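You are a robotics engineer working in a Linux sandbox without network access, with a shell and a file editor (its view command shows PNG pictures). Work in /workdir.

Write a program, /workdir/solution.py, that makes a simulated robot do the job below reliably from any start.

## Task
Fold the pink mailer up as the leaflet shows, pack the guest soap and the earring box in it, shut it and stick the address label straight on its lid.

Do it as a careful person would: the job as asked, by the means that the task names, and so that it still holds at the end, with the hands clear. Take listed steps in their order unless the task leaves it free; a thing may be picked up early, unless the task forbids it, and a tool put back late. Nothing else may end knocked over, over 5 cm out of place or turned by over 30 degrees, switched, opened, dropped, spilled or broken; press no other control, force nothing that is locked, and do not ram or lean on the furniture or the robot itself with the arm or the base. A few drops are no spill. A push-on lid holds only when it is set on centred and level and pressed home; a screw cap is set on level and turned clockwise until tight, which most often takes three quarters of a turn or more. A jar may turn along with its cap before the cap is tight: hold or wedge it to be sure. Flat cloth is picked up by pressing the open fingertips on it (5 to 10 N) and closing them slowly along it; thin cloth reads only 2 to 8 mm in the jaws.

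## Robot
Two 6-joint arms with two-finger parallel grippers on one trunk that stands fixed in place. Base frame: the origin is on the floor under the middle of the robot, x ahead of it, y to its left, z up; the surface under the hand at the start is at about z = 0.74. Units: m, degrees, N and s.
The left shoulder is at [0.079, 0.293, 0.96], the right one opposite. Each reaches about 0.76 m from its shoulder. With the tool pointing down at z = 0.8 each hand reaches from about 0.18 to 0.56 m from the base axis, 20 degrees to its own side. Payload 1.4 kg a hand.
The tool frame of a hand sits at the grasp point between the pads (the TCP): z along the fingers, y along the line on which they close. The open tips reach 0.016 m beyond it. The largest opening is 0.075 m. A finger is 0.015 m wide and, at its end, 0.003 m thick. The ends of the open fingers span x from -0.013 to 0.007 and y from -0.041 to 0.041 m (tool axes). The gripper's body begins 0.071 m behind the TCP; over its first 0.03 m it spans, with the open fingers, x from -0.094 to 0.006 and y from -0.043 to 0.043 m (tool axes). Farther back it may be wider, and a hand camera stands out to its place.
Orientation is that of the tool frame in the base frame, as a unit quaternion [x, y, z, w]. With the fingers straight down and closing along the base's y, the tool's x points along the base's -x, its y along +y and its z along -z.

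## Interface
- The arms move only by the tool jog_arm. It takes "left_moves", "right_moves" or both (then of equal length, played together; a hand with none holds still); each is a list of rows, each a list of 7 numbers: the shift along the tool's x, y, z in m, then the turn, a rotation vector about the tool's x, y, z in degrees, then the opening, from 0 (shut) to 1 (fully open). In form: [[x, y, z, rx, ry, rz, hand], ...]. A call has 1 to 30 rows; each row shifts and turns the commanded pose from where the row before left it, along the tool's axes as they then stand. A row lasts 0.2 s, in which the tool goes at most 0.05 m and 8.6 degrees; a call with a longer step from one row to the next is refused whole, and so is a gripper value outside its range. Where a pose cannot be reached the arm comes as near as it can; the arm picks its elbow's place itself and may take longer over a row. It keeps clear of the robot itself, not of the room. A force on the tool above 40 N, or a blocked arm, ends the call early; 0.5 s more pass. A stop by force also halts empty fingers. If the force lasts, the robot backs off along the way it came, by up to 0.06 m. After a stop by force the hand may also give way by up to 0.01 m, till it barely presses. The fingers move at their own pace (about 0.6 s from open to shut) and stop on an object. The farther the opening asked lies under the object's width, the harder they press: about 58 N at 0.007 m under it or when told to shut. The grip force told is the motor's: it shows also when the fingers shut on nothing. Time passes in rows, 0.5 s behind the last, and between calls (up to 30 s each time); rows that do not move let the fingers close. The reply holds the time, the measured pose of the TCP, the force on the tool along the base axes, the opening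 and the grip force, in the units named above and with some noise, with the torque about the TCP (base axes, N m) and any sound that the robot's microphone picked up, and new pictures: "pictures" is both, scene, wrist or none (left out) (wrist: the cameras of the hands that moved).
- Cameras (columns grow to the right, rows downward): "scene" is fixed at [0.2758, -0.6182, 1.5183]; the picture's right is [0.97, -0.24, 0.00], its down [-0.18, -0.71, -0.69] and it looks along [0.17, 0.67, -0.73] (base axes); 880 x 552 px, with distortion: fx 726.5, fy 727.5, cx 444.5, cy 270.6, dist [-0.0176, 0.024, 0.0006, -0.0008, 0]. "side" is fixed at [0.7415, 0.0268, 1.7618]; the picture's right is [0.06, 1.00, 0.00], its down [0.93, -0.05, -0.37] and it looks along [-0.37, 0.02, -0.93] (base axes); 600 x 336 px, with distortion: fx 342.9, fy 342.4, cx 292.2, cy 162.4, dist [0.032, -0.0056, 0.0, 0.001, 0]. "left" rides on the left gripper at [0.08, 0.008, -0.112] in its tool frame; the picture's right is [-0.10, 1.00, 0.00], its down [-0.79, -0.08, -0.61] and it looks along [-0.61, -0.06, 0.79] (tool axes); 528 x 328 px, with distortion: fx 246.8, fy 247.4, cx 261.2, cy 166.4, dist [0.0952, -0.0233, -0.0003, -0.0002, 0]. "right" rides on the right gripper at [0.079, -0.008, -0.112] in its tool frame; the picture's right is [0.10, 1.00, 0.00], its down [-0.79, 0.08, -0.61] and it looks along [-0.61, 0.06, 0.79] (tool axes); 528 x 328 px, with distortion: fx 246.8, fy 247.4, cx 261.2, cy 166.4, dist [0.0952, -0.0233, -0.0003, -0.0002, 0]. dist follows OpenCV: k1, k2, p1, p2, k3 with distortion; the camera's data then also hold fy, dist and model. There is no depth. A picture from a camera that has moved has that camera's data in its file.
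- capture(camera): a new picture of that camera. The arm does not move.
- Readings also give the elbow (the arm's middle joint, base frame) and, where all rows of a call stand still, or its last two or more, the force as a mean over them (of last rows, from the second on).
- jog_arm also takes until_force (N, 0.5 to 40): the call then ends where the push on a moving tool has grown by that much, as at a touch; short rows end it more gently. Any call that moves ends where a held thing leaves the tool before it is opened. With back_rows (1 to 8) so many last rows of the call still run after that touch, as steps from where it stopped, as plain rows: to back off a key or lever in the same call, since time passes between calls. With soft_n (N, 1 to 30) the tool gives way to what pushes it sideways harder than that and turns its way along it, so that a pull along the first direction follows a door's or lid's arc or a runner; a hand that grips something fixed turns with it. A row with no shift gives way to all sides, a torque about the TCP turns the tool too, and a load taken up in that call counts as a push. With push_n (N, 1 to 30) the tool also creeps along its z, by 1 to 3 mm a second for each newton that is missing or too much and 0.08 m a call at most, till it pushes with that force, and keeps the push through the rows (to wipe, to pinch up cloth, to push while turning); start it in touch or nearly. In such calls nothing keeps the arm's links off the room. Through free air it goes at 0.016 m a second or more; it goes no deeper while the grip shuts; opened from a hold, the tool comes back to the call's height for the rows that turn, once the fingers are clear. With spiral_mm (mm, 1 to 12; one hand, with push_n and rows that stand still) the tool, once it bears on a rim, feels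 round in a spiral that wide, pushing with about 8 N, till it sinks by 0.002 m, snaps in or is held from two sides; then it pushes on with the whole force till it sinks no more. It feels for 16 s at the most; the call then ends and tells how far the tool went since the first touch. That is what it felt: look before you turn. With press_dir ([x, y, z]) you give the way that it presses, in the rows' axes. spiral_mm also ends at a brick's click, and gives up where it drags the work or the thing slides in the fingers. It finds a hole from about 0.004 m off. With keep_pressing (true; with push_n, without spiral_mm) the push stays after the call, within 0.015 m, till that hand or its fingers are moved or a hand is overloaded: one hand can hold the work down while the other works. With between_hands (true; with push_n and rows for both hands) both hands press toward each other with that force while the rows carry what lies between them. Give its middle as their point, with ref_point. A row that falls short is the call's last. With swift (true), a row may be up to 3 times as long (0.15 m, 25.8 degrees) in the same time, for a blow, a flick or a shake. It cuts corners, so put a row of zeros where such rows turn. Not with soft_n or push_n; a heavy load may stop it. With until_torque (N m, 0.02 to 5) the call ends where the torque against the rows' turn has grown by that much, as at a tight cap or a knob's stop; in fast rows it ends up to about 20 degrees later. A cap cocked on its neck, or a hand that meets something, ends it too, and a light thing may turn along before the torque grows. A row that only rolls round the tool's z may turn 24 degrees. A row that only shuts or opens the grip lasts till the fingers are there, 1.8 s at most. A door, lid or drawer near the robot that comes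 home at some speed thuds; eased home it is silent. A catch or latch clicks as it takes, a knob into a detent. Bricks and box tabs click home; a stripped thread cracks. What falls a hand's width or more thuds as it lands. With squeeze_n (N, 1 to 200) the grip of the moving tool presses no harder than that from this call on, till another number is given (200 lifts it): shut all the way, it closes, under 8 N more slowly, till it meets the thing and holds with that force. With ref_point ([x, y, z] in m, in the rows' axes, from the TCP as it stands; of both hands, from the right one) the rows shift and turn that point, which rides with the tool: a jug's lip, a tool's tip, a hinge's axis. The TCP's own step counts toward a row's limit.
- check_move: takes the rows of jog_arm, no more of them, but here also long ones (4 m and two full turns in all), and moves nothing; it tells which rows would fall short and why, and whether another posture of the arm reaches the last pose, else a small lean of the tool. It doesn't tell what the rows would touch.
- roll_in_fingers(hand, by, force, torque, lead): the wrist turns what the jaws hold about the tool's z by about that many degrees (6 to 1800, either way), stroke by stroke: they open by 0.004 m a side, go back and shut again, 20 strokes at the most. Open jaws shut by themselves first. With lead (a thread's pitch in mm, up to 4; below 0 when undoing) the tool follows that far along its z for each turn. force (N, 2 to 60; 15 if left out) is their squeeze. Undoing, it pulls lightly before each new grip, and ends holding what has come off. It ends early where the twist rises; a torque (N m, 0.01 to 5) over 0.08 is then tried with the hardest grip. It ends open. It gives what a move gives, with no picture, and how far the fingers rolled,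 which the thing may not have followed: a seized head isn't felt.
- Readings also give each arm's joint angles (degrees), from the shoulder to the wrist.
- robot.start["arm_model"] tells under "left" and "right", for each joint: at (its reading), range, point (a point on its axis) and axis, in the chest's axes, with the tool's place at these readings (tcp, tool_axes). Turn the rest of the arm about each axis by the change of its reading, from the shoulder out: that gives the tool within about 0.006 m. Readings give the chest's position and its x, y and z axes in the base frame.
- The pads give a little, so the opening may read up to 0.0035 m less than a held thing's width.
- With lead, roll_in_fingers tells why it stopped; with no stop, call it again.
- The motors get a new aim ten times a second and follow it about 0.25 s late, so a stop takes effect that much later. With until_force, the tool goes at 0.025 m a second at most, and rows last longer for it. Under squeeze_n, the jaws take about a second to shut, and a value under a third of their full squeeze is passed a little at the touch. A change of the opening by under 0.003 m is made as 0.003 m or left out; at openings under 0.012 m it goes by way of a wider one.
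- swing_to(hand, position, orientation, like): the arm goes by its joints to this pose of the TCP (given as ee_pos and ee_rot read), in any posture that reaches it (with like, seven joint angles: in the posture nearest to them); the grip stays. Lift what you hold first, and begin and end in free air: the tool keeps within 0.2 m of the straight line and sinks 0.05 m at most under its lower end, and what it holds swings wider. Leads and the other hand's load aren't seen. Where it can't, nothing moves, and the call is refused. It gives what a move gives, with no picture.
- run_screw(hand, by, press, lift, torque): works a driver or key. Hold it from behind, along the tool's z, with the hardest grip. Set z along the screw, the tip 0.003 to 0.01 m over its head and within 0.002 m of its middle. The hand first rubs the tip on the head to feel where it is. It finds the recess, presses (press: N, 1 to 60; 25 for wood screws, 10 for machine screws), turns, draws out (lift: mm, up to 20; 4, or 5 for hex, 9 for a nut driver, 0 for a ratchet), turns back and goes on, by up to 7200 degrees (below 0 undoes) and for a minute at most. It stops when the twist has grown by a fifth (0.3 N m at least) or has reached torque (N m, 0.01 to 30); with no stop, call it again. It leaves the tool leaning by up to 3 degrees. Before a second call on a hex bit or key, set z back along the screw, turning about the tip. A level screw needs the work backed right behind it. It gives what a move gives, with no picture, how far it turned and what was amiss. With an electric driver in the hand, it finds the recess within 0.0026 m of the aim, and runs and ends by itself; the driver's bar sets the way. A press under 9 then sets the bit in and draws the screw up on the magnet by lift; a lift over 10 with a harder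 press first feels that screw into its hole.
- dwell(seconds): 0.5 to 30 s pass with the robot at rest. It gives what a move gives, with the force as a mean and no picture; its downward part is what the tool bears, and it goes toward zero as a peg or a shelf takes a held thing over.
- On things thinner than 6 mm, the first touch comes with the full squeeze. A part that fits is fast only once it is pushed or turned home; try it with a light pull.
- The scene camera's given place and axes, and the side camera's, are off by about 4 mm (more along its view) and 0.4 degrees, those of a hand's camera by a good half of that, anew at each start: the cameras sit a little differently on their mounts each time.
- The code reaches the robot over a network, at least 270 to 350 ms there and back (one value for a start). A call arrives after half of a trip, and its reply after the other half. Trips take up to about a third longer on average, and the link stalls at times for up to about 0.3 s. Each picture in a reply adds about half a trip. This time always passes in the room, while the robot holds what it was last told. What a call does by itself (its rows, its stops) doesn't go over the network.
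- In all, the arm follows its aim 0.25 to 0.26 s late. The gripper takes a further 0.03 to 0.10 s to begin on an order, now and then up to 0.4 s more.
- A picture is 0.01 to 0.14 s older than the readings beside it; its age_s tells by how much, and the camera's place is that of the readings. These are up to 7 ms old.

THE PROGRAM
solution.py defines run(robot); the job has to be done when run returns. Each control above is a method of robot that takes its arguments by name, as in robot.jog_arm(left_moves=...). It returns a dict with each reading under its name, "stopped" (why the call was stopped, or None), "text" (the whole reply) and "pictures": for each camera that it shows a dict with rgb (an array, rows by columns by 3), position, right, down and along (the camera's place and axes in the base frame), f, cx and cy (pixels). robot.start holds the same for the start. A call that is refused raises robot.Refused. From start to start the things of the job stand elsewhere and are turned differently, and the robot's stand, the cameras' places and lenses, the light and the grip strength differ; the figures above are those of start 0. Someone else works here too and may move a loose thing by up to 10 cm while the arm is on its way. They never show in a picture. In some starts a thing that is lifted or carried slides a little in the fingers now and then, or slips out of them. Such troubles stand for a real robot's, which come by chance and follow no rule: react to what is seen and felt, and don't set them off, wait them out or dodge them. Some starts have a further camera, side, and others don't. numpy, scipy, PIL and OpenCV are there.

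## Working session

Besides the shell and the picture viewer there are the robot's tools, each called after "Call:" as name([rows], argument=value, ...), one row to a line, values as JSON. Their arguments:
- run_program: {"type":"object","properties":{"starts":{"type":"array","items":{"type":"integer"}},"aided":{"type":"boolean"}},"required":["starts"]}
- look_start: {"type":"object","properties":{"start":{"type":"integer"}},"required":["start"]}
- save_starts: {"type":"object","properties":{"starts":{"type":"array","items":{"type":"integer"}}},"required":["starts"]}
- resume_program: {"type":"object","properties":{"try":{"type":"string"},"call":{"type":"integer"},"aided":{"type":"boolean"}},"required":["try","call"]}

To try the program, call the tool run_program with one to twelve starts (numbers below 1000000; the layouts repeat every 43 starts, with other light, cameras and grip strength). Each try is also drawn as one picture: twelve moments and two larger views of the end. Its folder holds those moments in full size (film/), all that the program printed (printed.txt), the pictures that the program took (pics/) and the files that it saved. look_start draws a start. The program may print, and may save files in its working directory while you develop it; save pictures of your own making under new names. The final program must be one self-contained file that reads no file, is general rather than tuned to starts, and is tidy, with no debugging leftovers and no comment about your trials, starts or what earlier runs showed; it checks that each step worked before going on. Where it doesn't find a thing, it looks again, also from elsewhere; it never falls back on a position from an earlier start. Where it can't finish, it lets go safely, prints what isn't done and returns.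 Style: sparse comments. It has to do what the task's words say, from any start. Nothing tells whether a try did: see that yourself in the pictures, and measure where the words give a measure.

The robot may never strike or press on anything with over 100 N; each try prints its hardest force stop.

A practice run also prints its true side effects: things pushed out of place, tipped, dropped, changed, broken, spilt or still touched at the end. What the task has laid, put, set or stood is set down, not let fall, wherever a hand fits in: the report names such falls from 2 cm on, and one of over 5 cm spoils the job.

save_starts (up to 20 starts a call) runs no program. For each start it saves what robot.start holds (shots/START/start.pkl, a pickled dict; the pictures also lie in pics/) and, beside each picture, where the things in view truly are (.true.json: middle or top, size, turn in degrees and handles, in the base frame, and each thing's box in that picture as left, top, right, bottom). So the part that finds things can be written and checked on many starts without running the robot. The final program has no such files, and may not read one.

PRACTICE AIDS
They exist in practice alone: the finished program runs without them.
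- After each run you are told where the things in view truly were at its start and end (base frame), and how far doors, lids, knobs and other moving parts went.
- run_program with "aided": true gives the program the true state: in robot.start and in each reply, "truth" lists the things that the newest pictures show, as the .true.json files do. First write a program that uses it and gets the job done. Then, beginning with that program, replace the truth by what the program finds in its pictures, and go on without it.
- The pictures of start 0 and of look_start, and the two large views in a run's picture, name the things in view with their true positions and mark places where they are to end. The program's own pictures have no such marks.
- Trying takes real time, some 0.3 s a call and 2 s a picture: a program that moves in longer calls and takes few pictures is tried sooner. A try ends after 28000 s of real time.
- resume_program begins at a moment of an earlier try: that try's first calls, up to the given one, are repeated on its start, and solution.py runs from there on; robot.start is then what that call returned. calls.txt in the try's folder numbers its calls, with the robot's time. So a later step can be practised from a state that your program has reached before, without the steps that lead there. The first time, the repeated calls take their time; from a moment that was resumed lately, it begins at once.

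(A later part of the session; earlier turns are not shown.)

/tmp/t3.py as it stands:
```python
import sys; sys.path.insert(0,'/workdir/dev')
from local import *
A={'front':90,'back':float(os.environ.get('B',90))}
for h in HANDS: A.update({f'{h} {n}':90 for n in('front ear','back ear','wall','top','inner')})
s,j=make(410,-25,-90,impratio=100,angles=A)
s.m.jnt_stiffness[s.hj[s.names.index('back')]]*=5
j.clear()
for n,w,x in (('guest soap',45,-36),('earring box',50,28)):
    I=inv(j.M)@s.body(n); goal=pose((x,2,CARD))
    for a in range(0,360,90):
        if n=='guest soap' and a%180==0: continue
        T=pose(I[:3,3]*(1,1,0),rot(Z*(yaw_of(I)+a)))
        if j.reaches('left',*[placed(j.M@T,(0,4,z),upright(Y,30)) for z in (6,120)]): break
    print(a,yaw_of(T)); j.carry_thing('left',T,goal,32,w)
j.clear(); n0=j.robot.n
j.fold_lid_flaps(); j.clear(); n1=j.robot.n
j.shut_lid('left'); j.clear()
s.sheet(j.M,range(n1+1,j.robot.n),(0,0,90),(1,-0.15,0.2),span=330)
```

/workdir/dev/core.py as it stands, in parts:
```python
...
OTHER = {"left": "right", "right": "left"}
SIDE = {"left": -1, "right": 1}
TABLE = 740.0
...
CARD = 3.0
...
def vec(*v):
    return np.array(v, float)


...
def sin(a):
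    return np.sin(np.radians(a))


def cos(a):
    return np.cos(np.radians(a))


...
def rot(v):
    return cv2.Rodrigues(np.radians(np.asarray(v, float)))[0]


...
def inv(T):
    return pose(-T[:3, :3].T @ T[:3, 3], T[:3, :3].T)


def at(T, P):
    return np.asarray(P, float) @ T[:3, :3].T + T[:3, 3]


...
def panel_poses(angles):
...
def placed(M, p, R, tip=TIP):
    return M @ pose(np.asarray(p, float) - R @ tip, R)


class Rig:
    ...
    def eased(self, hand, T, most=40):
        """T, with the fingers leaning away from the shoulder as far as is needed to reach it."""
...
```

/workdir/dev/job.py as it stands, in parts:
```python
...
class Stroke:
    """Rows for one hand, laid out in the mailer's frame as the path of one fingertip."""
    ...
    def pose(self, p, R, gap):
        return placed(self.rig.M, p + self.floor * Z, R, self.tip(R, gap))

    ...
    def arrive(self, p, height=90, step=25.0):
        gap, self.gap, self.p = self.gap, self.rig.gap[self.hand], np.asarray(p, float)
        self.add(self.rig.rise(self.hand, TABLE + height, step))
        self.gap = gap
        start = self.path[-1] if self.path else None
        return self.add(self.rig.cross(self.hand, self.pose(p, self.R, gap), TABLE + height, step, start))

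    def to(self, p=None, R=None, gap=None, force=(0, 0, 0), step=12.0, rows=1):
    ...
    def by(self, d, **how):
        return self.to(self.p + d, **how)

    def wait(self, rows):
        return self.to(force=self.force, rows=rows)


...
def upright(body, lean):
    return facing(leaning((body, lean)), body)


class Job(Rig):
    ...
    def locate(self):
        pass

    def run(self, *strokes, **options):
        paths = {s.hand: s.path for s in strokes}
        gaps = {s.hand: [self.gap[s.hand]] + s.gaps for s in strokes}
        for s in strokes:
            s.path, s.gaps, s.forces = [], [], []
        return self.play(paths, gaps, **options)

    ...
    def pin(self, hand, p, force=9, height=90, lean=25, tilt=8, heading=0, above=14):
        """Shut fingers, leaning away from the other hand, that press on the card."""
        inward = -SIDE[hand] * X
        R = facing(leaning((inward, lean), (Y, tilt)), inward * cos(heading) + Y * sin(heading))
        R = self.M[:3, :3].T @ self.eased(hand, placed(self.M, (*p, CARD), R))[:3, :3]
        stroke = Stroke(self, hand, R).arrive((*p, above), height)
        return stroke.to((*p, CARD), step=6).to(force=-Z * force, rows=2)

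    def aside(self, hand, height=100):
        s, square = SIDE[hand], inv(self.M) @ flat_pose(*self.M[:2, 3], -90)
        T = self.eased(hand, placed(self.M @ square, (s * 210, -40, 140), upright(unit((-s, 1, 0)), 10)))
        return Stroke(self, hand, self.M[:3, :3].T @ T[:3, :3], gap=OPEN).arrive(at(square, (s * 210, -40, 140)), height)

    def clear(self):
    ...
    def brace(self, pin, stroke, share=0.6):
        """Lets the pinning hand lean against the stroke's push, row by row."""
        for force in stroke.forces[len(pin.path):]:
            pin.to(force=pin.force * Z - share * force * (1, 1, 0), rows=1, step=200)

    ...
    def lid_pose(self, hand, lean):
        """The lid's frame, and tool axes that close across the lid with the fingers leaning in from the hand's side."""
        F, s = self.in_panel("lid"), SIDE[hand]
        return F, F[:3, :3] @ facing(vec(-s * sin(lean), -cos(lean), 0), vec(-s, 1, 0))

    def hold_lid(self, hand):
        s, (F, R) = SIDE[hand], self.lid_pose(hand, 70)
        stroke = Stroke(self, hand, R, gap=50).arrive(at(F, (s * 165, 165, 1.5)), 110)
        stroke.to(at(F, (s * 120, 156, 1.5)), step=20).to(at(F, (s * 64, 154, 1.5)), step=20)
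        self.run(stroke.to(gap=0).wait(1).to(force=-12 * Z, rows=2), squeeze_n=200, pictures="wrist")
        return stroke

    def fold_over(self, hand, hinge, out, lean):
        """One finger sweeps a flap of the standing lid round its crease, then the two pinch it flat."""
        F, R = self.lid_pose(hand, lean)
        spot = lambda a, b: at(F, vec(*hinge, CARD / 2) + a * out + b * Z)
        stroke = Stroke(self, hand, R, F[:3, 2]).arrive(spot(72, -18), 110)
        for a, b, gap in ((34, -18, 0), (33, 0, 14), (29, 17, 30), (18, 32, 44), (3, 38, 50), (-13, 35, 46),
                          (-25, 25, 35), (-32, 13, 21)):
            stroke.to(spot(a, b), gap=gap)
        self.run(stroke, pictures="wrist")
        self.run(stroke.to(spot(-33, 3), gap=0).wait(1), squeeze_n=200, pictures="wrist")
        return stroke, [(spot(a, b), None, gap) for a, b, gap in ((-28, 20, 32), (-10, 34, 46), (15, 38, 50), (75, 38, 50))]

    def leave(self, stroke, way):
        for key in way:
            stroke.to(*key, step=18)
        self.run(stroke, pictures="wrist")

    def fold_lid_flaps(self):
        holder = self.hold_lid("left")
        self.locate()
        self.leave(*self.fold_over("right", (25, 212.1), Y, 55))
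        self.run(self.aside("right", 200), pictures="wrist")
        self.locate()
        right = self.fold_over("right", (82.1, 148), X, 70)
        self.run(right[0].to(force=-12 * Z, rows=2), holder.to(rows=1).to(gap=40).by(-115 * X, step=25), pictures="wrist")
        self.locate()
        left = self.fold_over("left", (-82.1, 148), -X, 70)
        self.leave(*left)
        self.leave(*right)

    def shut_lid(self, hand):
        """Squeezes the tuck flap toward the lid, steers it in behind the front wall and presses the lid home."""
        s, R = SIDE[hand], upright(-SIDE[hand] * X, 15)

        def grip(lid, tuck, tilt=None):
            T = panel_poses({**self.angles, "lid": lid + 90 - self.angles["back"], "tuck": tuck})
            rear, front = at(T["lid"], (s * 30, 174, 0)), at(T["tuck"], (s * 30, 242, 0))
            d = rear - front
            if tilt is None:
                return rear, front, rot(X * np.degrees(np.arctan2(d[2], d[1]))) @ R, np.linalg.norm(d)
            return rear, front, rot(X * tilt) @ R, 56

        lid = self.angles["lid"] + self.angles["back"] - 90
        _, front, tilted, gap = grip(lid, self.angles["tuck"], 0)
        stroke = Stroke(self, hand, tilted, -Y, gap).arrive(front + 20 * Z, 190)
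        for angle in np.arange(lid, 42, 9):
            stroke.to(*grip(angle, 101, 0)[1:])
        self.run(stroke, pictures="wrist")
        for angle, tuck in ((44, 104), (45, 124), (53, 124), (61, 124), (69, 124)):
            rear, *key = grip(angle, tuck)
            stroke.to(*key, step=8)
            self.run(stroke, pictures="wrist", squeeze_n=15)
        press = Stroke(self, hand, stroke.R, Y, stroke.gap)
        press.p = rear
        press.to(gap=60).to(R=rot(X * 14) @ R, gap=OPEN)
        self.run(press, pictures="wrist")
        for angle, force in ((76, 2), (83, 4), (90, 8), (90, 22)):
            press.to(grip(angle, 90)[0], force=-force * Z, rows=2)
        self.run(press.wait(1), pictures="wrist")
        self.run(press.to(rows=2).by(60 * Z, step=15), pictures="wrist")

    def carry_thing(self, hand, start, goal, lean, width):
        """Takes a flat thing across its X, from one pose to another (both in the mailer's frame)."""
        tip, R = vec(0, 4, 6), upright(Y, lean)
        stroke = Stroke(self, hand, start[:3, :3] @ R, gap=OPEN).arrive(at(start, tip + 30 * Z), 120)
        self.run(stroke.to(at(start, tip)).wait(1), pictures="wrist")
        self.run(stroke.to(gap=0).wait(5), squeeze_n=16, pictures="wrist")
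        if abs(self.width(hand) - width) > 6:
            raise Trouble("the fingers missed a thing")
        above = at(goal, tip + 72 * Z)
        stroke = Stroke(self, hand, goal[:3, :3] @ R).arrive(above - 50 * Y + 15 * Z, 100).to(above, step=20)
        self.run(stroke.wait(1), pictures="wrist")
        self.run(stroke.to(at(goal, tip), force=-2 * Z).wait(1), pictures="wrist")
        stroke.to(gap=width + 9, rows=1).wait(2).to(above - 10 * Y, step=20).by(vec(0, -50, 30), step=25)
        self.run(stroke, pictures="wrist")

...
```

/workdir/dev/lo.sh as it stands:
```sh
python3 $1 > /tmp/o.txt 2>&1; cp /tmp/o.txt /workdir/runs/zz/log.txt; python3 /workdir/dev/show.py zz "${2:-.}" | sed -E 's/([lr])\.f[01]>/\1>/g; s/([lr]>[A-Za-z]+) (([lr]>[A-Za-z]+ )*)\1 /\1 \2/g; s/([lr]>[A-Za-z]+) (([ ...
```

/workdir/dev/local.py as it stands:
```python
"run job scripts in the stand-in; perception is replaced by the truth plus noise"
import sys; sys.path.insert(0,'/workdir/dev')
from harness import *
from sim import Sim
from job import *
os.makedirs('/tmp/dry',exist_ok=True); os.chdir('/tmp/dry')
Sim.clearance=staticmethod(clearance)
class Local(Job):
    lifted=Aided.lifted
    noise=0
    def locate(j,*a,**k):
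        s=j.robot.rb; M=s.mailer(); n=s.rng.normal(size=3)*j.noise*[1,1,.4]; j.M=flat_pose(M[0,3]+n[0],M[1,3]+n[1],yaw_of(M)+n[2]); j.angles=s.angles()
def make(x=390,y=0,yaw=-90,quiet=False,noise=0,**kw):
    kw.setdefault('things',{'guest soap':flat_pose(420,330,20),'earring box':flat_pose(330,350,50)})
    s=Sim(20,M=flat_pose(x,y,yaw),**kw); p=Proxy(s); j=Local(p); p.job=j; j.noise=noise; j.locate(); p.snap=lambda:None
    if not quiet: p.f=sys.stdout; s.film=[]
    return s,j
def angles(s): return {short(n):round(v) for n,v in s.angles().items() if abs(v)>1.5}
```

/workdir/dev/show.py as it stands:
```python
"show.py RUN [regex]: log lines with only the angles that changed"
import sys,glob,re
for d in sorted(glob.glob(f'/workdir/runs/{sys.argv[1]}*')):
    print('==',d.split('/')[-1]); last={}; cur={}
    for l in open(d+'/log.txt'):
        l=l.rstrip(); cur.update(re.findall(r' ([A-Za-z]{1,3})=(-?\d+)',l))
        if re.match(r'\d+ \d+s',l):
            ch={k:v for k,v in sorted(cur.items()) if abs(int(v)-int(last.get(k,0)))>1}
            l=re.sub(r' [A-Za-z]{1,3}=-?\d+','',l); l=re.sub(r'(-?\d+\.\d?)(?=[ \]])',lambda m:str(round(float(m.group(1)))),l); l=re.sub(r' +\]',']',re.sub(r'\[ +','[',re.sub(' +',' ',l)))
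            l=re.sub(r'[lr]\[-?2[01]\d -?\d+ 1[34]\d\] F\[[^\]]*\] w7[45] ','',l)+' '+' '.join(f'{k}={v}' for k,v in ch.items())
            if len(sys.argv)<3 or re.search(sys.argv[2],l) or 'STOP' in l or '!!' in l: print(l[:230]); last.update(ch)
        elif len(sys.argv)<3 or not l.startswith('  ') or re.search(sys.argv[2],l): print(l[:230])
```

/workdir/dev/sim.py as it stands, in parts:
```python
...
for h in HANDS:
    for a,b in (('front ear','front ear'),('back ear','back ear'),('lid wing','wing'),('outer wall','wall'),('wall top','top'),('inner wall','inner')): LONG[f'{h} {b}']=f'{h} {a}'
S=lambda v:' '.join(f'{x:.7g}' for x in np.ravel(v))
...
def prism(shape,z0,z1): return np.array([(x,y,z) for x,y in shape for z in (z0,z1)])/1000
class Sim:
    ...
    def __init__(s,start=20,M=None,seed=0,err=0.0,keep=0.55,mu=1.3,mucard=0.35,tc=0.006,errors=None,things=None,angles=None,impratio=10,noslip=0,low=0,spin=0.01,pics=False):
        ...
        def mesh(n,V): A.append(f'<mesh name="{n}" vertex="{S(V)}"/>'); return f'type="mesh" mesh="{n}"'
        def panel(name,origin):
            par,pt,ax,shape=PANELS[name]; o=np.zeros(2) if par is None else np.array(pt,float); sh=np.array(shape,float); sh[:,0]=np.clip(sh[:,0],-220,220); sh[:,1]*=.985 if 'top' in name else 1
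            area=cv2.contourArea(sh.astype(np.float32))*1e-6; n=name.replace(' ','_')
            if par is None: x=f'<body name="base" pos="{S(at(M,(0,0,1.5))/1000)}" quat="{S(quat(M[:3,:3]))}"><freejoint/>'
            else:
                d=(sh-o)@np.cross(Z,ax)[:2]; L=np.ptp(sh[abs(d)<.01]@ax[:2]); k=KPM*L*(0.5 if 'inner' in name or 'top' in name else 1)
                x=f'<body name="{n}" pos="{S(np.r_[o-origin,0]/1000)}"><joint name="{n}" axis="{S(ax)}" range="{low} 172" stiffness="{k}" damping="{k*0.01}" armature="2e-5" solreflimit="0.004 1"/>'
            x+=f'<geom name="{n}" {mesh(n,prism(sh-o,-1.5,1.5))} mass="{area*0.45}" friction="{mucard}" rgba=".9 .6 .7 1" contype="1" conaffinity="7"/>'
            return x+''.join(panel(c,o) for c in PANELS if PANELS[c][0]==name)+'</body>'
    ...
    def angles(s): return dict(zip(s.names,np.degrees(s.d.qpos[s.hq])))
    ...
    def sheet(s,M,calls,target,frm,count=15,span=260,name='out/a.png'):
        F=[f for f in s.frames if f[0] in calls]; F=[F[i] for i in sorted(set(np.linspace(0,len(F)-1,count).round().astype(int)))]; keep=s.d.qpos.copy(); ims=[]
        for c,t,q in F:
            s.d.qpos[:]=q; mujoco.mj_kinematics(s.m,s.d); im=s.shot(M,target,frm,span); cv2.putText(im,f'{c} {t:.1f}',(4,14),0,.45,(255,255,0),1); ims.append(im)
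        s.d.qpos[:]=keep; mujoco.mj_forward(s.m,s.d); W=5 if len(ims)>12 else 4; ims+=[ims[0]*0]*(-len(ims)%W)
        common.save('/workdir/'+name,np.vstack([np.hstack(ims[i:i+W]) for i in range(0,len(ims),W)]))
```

```bash
cd /workdir; python - <<'E'
s=open('dev/sim.py').read()
s=s.replace("""x+=f'<geom name="{n}" {mesh(n,prism(sh-o,-1.5,1.5))} mass""","""G=mesh(n,prism(sh-o,-1.5,1.5)) if par else 'type="box" size=".0933 .0515 .0015"'
            x+=f'<geom name="{n}" {G} mass""")
open('dev/sim.py','w').write(s)
s=open('dev/job.py').read()
s=s.replace("""        stroke = Stroke(self, hand, goal[:3, :3] @ R).arrive(above - 50 * Y + 15 * Z, 100).to(above, step=20)
""","""        stroke = Stroke(self, hand, goal[:3, :3] @ R).arrive((SIDE[hand] * 170, -70, 110), 110)
        stroke.to(above - 40 * Y + 10 * Z, step=35).to(above, step=20)
""")
open('dev/job.py','w').write(s)
E
time sh dev/lo.sh /tmp/t3.py | sed -E 's/ w-2//g; s/ (soap|box)\([^)]*\)//g' | cut -c1-200 | grep -v '^ '
```

```text
== zz
1 3s clear:176 M(0,0,0) B=90 F=90 LBE=90 LFE=90 LI=90 LT=90 LW=90 RBE=90 RFE=90 RI=90 RT=90 RW=90
270 20.00000158530948
2 7s carry_thing:458 l[-356 17 9] F[0 0 0] w75 M(0,0,0) 
3 10s carry_thing:459 l[-357 17 9] F[0 0 1] w45 M(0,0,0)  l>guest 
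4 15s carry_thing:465 l[-36 11 85] F[0 0 -1] w45 M(0,0,0)  l>guest 
5 17s carry_thing:466 l[-39 8 12] F[-1 -1 3] w44 M(1,1,-0)  l>guest 
6 21s carry_thing:468 l[-33 -49 113] F[0 0 0] w54 M(1,1,-0)  l>guest 
180 -39.999996654367365
7 25s carry_thing:458 l[-370 -75 9] F[0 0 0] w75 M(1,1,-0) 
8 28s carry_thing:459 l[-370 -75 9] F[0 0 0] w49 M(1,1,-0)  l>earri 
9 33s carry_thing:465 l[29 13 86] F[0 0 0] w49 M(1,1,-0)  l>earri 
10 36s carry_thing:466 l[24 8 12] F[-1 -1 3] w49 M(1,1,-0)  l>earri 
11 39s carry_thing:468 l[31 -49 113] F[0 0 0] w59 M(1,1,-0)  l>earri 
12 42s clear:176 M(1,1,-0) 
13 48s hold_lid:390 l[-62 51 111] F[-1 0 12] w2 M(-0,-1,-1)  l>LWg l>lid 
14 54s fold_over:401 r[42 84 144] F[17 3 15] w21 M(-23,-11,12,t81)  l>LWg l>lid r>tuck B=86 L=76
15 55s fold_over:402 r[42 88 144] F[17 4 13] w-1 M(-25,-17,11,t81)  l>LWg l>lid r>tuck 
16 58s leave:408 r[22 39 240] F[0 0 0] w50 M(-2,-32,4,t50)  l>LWg l>lid r>tuck B=89 L=47
17 62s fold_lid_flaps:414 M(-2,-29,4,t48)  l>LWg l>lid 
Traceback (most recent call last):
core.Unreachable: a pose lies beyond a joint's range
real	0m16.334s
user	0m16.496s
sys	0m0.042s
```

```bash
cd /workdir; cat > /tmp/t6.py <<'E'
import sys; sys.path.insert(0,'/workdir/dev')
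from local import *
A={'front':88,'back':float(os.environ.get('B',90))}
for h in HANDS: A.update({f'{h} {n}':90 for n in('front ear','back ear','wall','top','inner')})
s,j=make(410,-25,-90,impratio=100,angles=A,things={'guest soap':pose((412,11,743),rot(Z*0)),'earring box':pose((412,-53,743))})
s.m.jnt_stiffness[s.hj[s.names.index('back')]]*=5
j.clear(); n0=j.robot.n; M=j.M
try:
    j.fold_lid_flaps(); j.clear(); n0=j.robot.n
    j.shut_lid('left'); j.clear()
except Trouble as e: print(traceback.format_exc()[-700:])
s.sheet(M,eval(os.environ.get('C','range(n0+1,j.robot.n)')),(0,0,110),(1,-0.15,0.2),span=380)
E
C='[3]' sh dev/lo.sh /tmp/t6.py | sed -E 's/ w-2//g; s/ (soap|box)\([^)]*\)//g' | cut -c1-200 | grep -v '^ '
```

```text
== zz
1 3s clear:176 M(-0,0,0) B=90 F=88 LBE=90 LFE=90 LI=90 LT=90 LW=90 RBE=90 RFE=90 RI=90 RT=90 RW=90
2 8s hold_lid:390 l[-62 51 111] F[-1 0 12] w2 M(-0,-1,-1)  l>LWg l>lid 
3 14s fold_over:401 r[42 84 144] F[17 3 15] w21 M(-23,-11,12,t81)  l>LWg l>lid r>tuck B=86 L=76
4 16s fold_over:402 r[42 88 144] F[17 4 14] w-1 M(-25,-17,11,t81)  l>LWg l>lid r>tuck 
5 19s leave:408 r[24 36 238] F[0 0 0] w50 M(-1,-31,4,t48)  l>LWg l>lid r>tuck B=89 L=46
6 22s fold_lid_flaps:414 M(-1,-27,4,t47)  l>LWg l>lid 
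7 29s fold_over:401 r[98 16 86] F[0 0 0] w39 M(0,4,-0,t46)  l>LWg l>lid 
8 32s fold_over:401 r[71 30 71] F[24 -7 5] w21 M(-26,23,-0,t56)  l>LWg l>lid r>RW L=61 LWg=3
9 34s fold_over:402 r[72 31 66] F[21 -5 1] w-1 M(-25,26,1,t59)  l>LWg l>lid r>RW B=87 L=64 LWg=1
10 36s fold_lid_flaps:417 l[-178 53 108] F[0 0 0] w40 r[59 9 56] F[0 0 0] M(-58,14,-11)  l>LWg l>lid l.palm>LWg r>RW B=89 L=37
core.Unreachable: a place is out of reach
```

View /workdir/out/a.png

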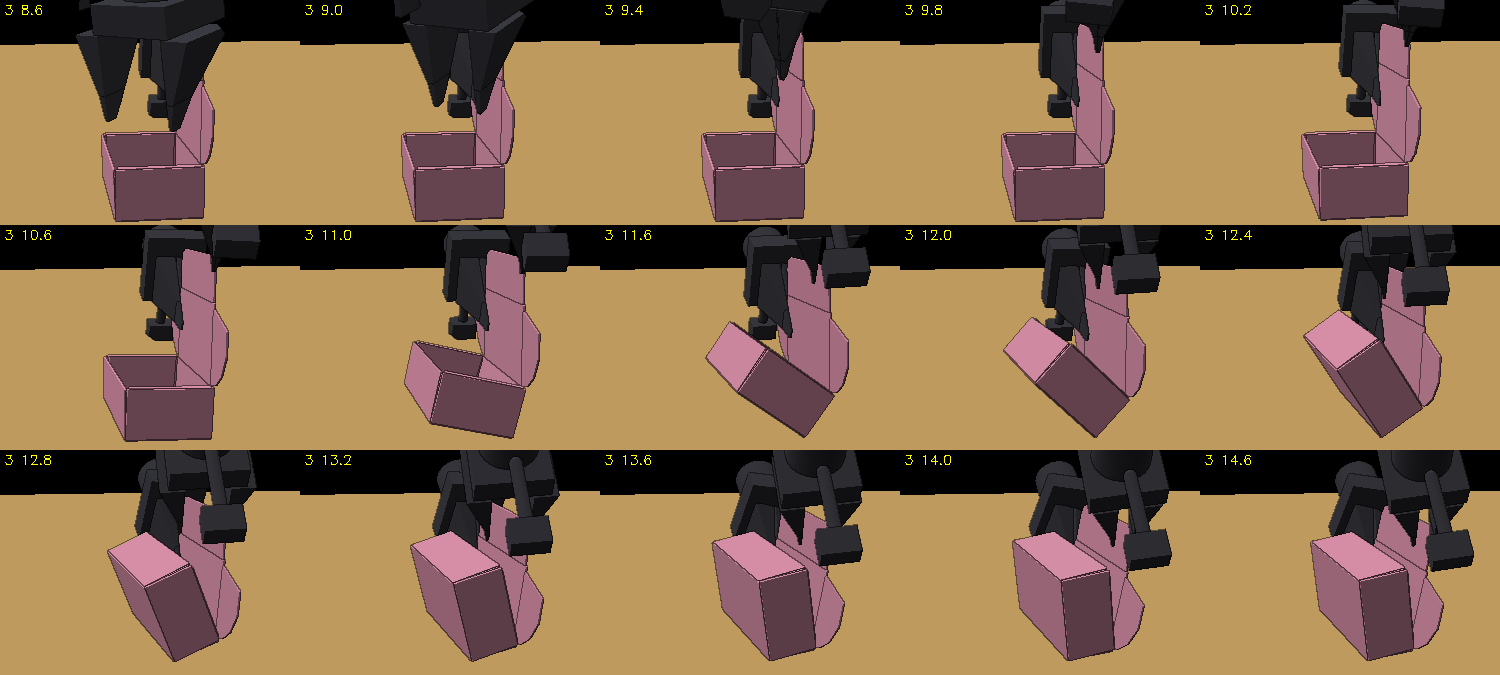

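```bash
cd /workdir; python - <<'E'
s=open('dev/job.py').read()
a=s.index("    def hold_lid(self"); b=s.index("    def shut_lid(self")
s=s[:a]+'''    def hold_lid(self, hand):
        s, (F, R) = SIDE[hand], self.lid_pose(hand, 70)
        stroke = Stroke(self, hand, R, gap=50).arrive(at(F, (s * 165, 165, 1.5)), 110)
        stroke.to(at(F, (s * 120, 156, 1.5)), step=20).to(at(F, (s * 64, 154, 1.5)), step=20)
        self.run(stroke.to(gap=0).wait(1), squeeze_n=200, pictures="wrist")
        return stroke

    def fold_over(self, hand, holder, hinge, out, lean, push):
        """One finger sweeps a flap of the standing lid round its crease, then the two pinch it flat."""
        F, R = self.lid_pose(hand, lean)
        along = lambda angle: F[:3, :3] @ (out * cos(angle) + Z * sin(angle))
        spot = lambda angle, radius: at(F, (*hinge, CARD / 2)) + radius * along(angle)
        stroke = Stroke(self, hand, R, F[:3, 2]).arrive(spot(-24, 76), 110).to(spot(-36, 44), step=18)
        for angle, gap, share in ((-12, 0, 0.2), (8, 18, 0.6), (30, 34, 0.9), (55, 48, 1), (80, 56, 1), (103, 56, 1), (125, 48, 0.8)):
            stroke.to(spot(angle, 36), gap=gap, force=share * push * along(angle + 90))
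        self.brace(holder, stroke, 1)
        self.run(stroke, holder, pictures="wrist")
        stroke.to(spot(150, 35), gap=24, force=-0.4 * push * along(0)).to(spot(175, 34), gap=0, rows=2).wait(1)
        self.brace(holder, stroke, 1)
        self.run(stroke, holder, squeeze_n=200, pictures="wrist")
        return stroke, [(spot(angle, radius), None, gap) for angle, radius, gap in ((140, 34, 32), (105, 36, 46), (70, 42, 52), (28, 82, 52))]

    def leave(self, stroke, way):
        for key in way:
            stroke.to(*key, step=18)
        self.run(stroke, pictures="wrist")

    def fold_lid_flaps(self):
        holder = self.hold_lid("left")
        self.locate()
        self.leave(*self.fold_over("right", holder, (25, 212.1), Y, 55, 5))
        self.run(self.aside("right", 200), pictures="wrist")
        self.locate()
        right = self.fold_over("right", holder, (82.1, 148), X, 70, 3)
        self.run(holder.to(gap=40).by(-115 * X, step=25), pictures="wrist")
        self.locate()
        left = self.fold_over("left", right[0], (-82.1, 148), -X, 70, 3)
        self.leave(*left)
        self.leave(*right)

'''+s[b:]
open('dev/job.py','w').write(s)
E
C='[3,4,5]' sh dev/lo.sh /tmp/t6.py | sed -E 's/ w-2//g; s/ (soap|box)\([^)]*\)//g' | cut -c1-200 | grep -v '^ '
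```

```text
== zz
1 3s clear:176 M(-0,0,0) B=90 F=88 LBE=90 LFE=90 LI=90 LT=90 LW=90 RBE=90 RFE=90 RI=90 RT=90 RW=90
2 8s hold_lid:390 l[-62 51 112] F[0 0 1] w2 M(-0,-1,-1)  l>LWg l>lid 
3 14s fold_over:402 l[-61 53 111] F[0 2 1] w2 r[23 50 152] F[2 -2 8] w48 M(-0,3,-1)  l>LWg l>lid r>tuck T=124
4 16s fold_over:405 l[-63 54 111] F[-5 -1 1] w2 r[21 49 143] F[6 0 10] w10 M(-2,3,-0)  l>LWg l>lid l>tuck r>tuck r>lid L=2 T=158
5 19s leave:411 r[20 39 239] F[0 0 0] w52 M(-1,4,-0)  l>LWg l>lid l>tuck r>tuck r>lid T=83
6 22s fold_lid_flaps:417 M(-1,4,-0)  l>LWg l>lid 
7 29s fold_over:402 l[-62 50 112] F[-4 0 1] w2 r[64 50 102] F[5 0 3] w48 M(-0,-2,-1)  l>LWg l>lid r>RWg L=0 RWg=134
8 31s fold_over:405 l[-64 52 112] F[-6 0 2] w2 r[52 48 100] F[7 0 0] w4 M(-3,-1,-1)  l>LWg l>lid r>RWg r>lid RWg=175
9 33s fold_lid_flaps:420 l[-178 52 109] F[0 0 0] w40 M(-8,-0,-2)  l>LWg l>lid r>RWg r>lid 
10 38s fold_over:402 l[-65 50 101] F[-6 0 -1] w48 r[48 43 100] F[6 0 1] w4 M(-8,-6,-1)  l>LWg r>RWg r>lid LWg=144
11 40s fold_over:405 l[-52 48 100] F[-16 0 0] w4 r[51 48 100] F[16 1 0] w4 M(-4,-1,0)  l>LWg l>lid r>RWg r>lid L=2 LWg=176
12 43s leave:411 l[-153 39 102] F[0 0 0] w52 M(-8,-0,-2)  l>LWg l>lid r>RWg r>lid LWg=92
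13 47s leave:411 r[153 39 102] F[0 0 0] w52 M(-38,16,-4)  r>RWg r>lid L=0 RWg=91
14 50s clear:176 M(-38,16,-4) 
core.Unreachable: a pose is out of reach
```

```bash
cd /workdir; python - <<'E'
s=open('dev/job.py').read()
s=s.replace("""        self.leave(*left)
        self.leave(*right)
""","""        self.leave(*left)
        shift = (at(inv(self.M), (375, -35, TABLE))) * (1, 1, 0)
        self.leave(right[0].by(shift, step=15), [(p + shift, R, gap) for p, R, gap in right[1]])
""")
s=s.replace("s, R = SIDE[hand], upright(-SIDE[hand] * X, 15)","s, R = SIDE[hand], upright(-SIDE[hand] * X, 25)")
open('dev/job.py','w').write(s)
E
sh dev/lo.sh /tmp/t6.py | sed -E 's/ w-2//g; s/ (soap|box)\([^)]*\)//g' | cut -c1-200 | grep -v '^ ' | tail -n +13
```

```text
12 43s leave:411 l[-153 39 102] F[0 0 0] w52 M(-8,-0,-2)  l>LWg l>lid r>RWg r>lid LWg=92
13 48s leave:411 r[173 2 103] F[0 0 0] w52 M(-17,-18,-5)  r>RWg r>lid L=0 RWg=91
14 51s clear:176 M(-17,-18,-5) 
15 56s shut_lid:444 l[-27 -9 124] F[-1 -1 3] w56 M(0,0,-0)  l>tuck L=37 T=89
16 57s shut_lid:448 l[-27 -16 115] F[-1 -2 7] w45 M(0,3,-0)  l>lid l>tuck L=44
17 59s shut_lid:448 l[-26 -13 110] F[-2 -2 7] w36 M(2,5,-0)  l>lid l>tuck L=48 T=106
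18 61s shut_lid:448 l[-25 -18 99] F[-1 -2 4] w36 M(3,7,-0)  l>lid l>tuck L=57
19 63s shut_lid:448 l[-24 -22 88] F[-1 -1 3] w36 M(3,7,-0)  l>lid l>tuck L=65 T=104
20 65s shut_lid:448 l[-24 -25 77] F[0 -1 2] w36 M(3,8,-0)  l>lid l>tuck L=73 T=102
21 67s shut_lid:452 l[-23 -29 86] F[-1 0 4] w75 M(4,10,-0)  l>lid l>front l>tuck L=59 T=83
22 70s shut_lid:455 l[-24 -40 61] F[0 2 21] w75 M(3,8,-0)  l>lid F=91 L=84 T=73
23 72s shut_lid:456 l[-26 -44 116] F[0 0 0] w75 M(3,-12,1)  l>lid F=88 L=42 T=81
24 75s clear:176 l[-197 -64 140] F[0 0 0] w75 M(3,-12,1) 
```

View /workdir/out/a.png

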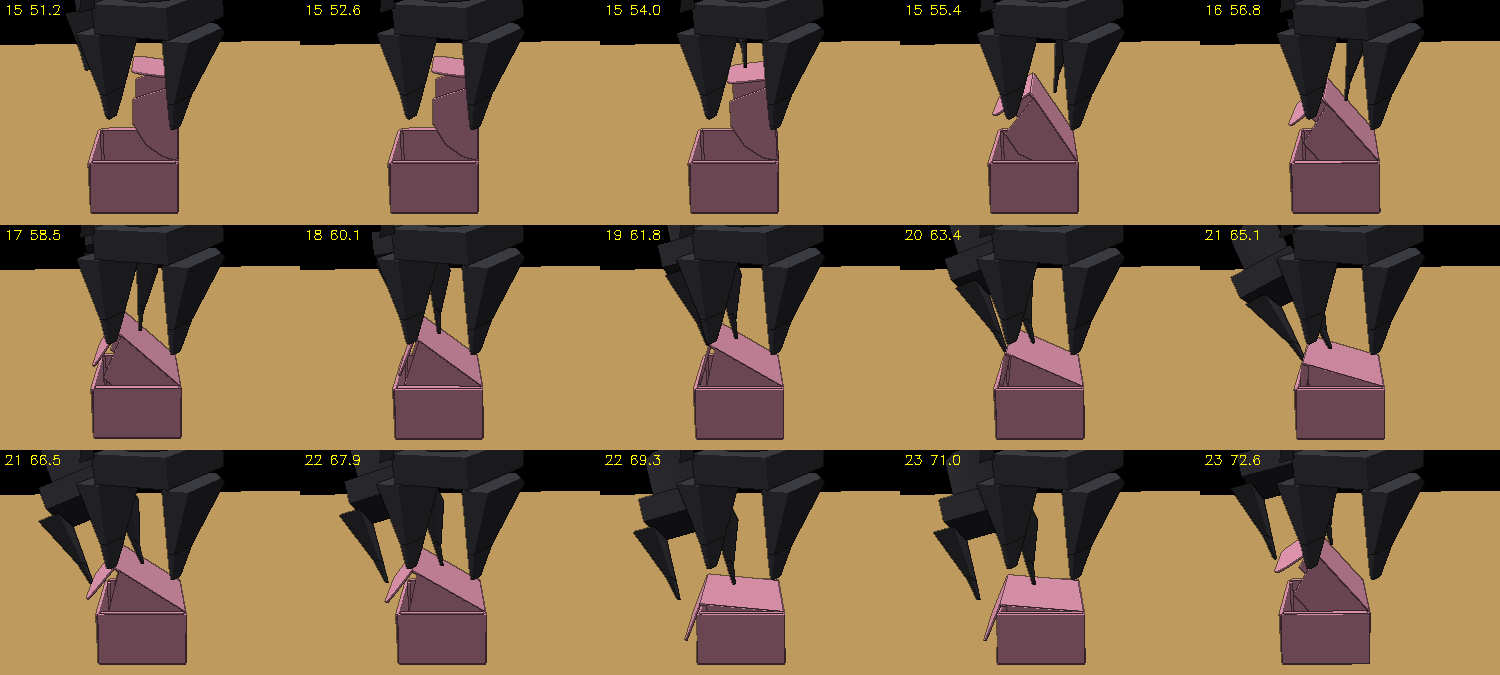

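```bash
cd /workdir; python - <<'E'
s=open('dev/job.py').read()
a=s.index("    def shut_lid(self"); b=s.index("    def carry_thing(self")
s=s[:a]+'''    def shut_lid(self, hand):
        """One hand squeezes the tuck flap toward the lid and steers it in; the other presses the lid home."""
        s, R = SIDE[hand], upright(-SIDE[hand] * X, 25)
        fold = lambda lid, tuck: panel_poses({"back": 90, "lid": lid, "tuck": tuck})

        def grip(lid, tuck):
            T = fold(lid, tuck)
            front = at(T["tuck"], (s * 42, 241, 0))
            d = at(T["lid"], (s * 42, 180, 0)) - front
            return front, rot(X * max(0, np.degrees(np.arctan2(d[2], d[1])))) @ R, np.linalg.norm(d)

        lid, tuck = self.angles["lid"] + self.angles["back"] - 90, self.angles["tuck"]
        stroke = Stroke(self, hand, R, -Y, 60).arrive(grip(lid, tuck)[0] + 20 * Z, 190)
        for angle in np.linspace(lid, max(lid, 42), 6):
            stroke.to(grip(angle, tuck + 5)[0])
        self.run(stroke, pictures="wrist")
        for key in ((44, 100), (43, 118), (44, 134), (54, 134), (64, 134), (72, 132)):
            stroke.to(*grip(*key), step=8)
            self.run(stroke, pictures="wrist", squeeze_n=15)
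        self.locate()
        spot = lambda lid: at(fold(lid, 90)["lid"], (-s * 48, 172, 0))
        press = self.pin(OTHER[hand], spot(74), 4, 130, lean=33, tilt=-5)
        self.run(press, pictures="wrist")
        self.run(stroke.to(gap=stroke.gap + 6).by(-70 * stroke.R[:, 2], step=15), pictures="wrist")
        self.run(press.to(spot(82), force=-6 * Z, rows=2).to(spot(90), force=-22 * Z, rows=4).wait(1), pictures="wrist")
        self.run(press.to(rows=2).by(50 * Z, step=15), pictures="wrist")

'''+s[b:]
s=s.replace('''        R = self.M[:3, :3].T @ self.eased(hand, placed(self.M, (*p, CARD), R))[:3, :3]
        stroke = Stroke(self, hand, R).arrive((*p, above), height)
        return stroke.to((*p, CARD), step=6).to(force=-Z * force, rows=2)''','''        p = vec(*p, CARD)[:3]
        R = self.M[:3, :3].T @ self.eased(hand, placed(self.M, p, R))[:3, :3]
        stroke = Stroke(self, hand, R).arrive(p + (above - CARD) * Z, height)
        return stroke.to(p, step=6).to(force=-Z * force, rows=2)''')
open('dev/job.py','w').write(s)
E
sh dev/lo.sh /tmp/t6.py | sed -E 's/ w-2//g; s/ (soap|box)\([^)]*\)//g' | cut -c1-200 | grep -v '^ ' | tail -n +16
```

```text
15 56s shut_lid:443 l[-39 -11 121] F[-1 0 2] w60 M(0,-0,0)  l>tuck L=41 T=86
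16 58s shut_lid:446 l[-39 -17 116] F[-2 -1 6] w42 M(0,0,0)  l>lid l>tuck L=43 T=95
17 59s shut_lid:446 l[-38 -13 114] F[-2 -1 5] w35 M(0,1,0)  l>lid l>tuck T=112
18 61s shut_lid:446 l[-37 -9 112] F[-1 -2 5] w28 M(1,2,0)  l>lid l>tuck T=128
19 63s shut_lid:446 l[-36 -15 100] F[-1 -1 4] w28 M(2,3,-0)  l>lid l>tuck L=54
20 65s shut_lid:446 l[-36 -20 89] F[0 0 2] w28 M(3,4,0)  l>lid l>tuck L=63
21 67s shut_lid:446 l[-36 -24 79] F[-1 -1 2] w29 M(3,4,0)  l>lid l>tuck L=70 T=125
22 70s shut_lid:450 r[45 -6 86] F[1 0 8] M(-0,1,-0)  l>lid l>tuck r>lid T=123
23 73s shut_lid:451 l[-64 -63 127] F[0 0 0] w34 M(1,7,-4)  l>lid l>front l>tuck r>lid F=84 L=74 T=98
24 75s shut_lid:452 r[50 -10 64] F[0 0 18] M(6,4,-4)  r>lid F=88 L=92 T=87
25 77s shut_lid:453 r[44 -5 115] F[0 0 0] M(1,-5,-7)  r>lid L=46 T=83
26 80s clear:177 M(1,-5,-7) 
```

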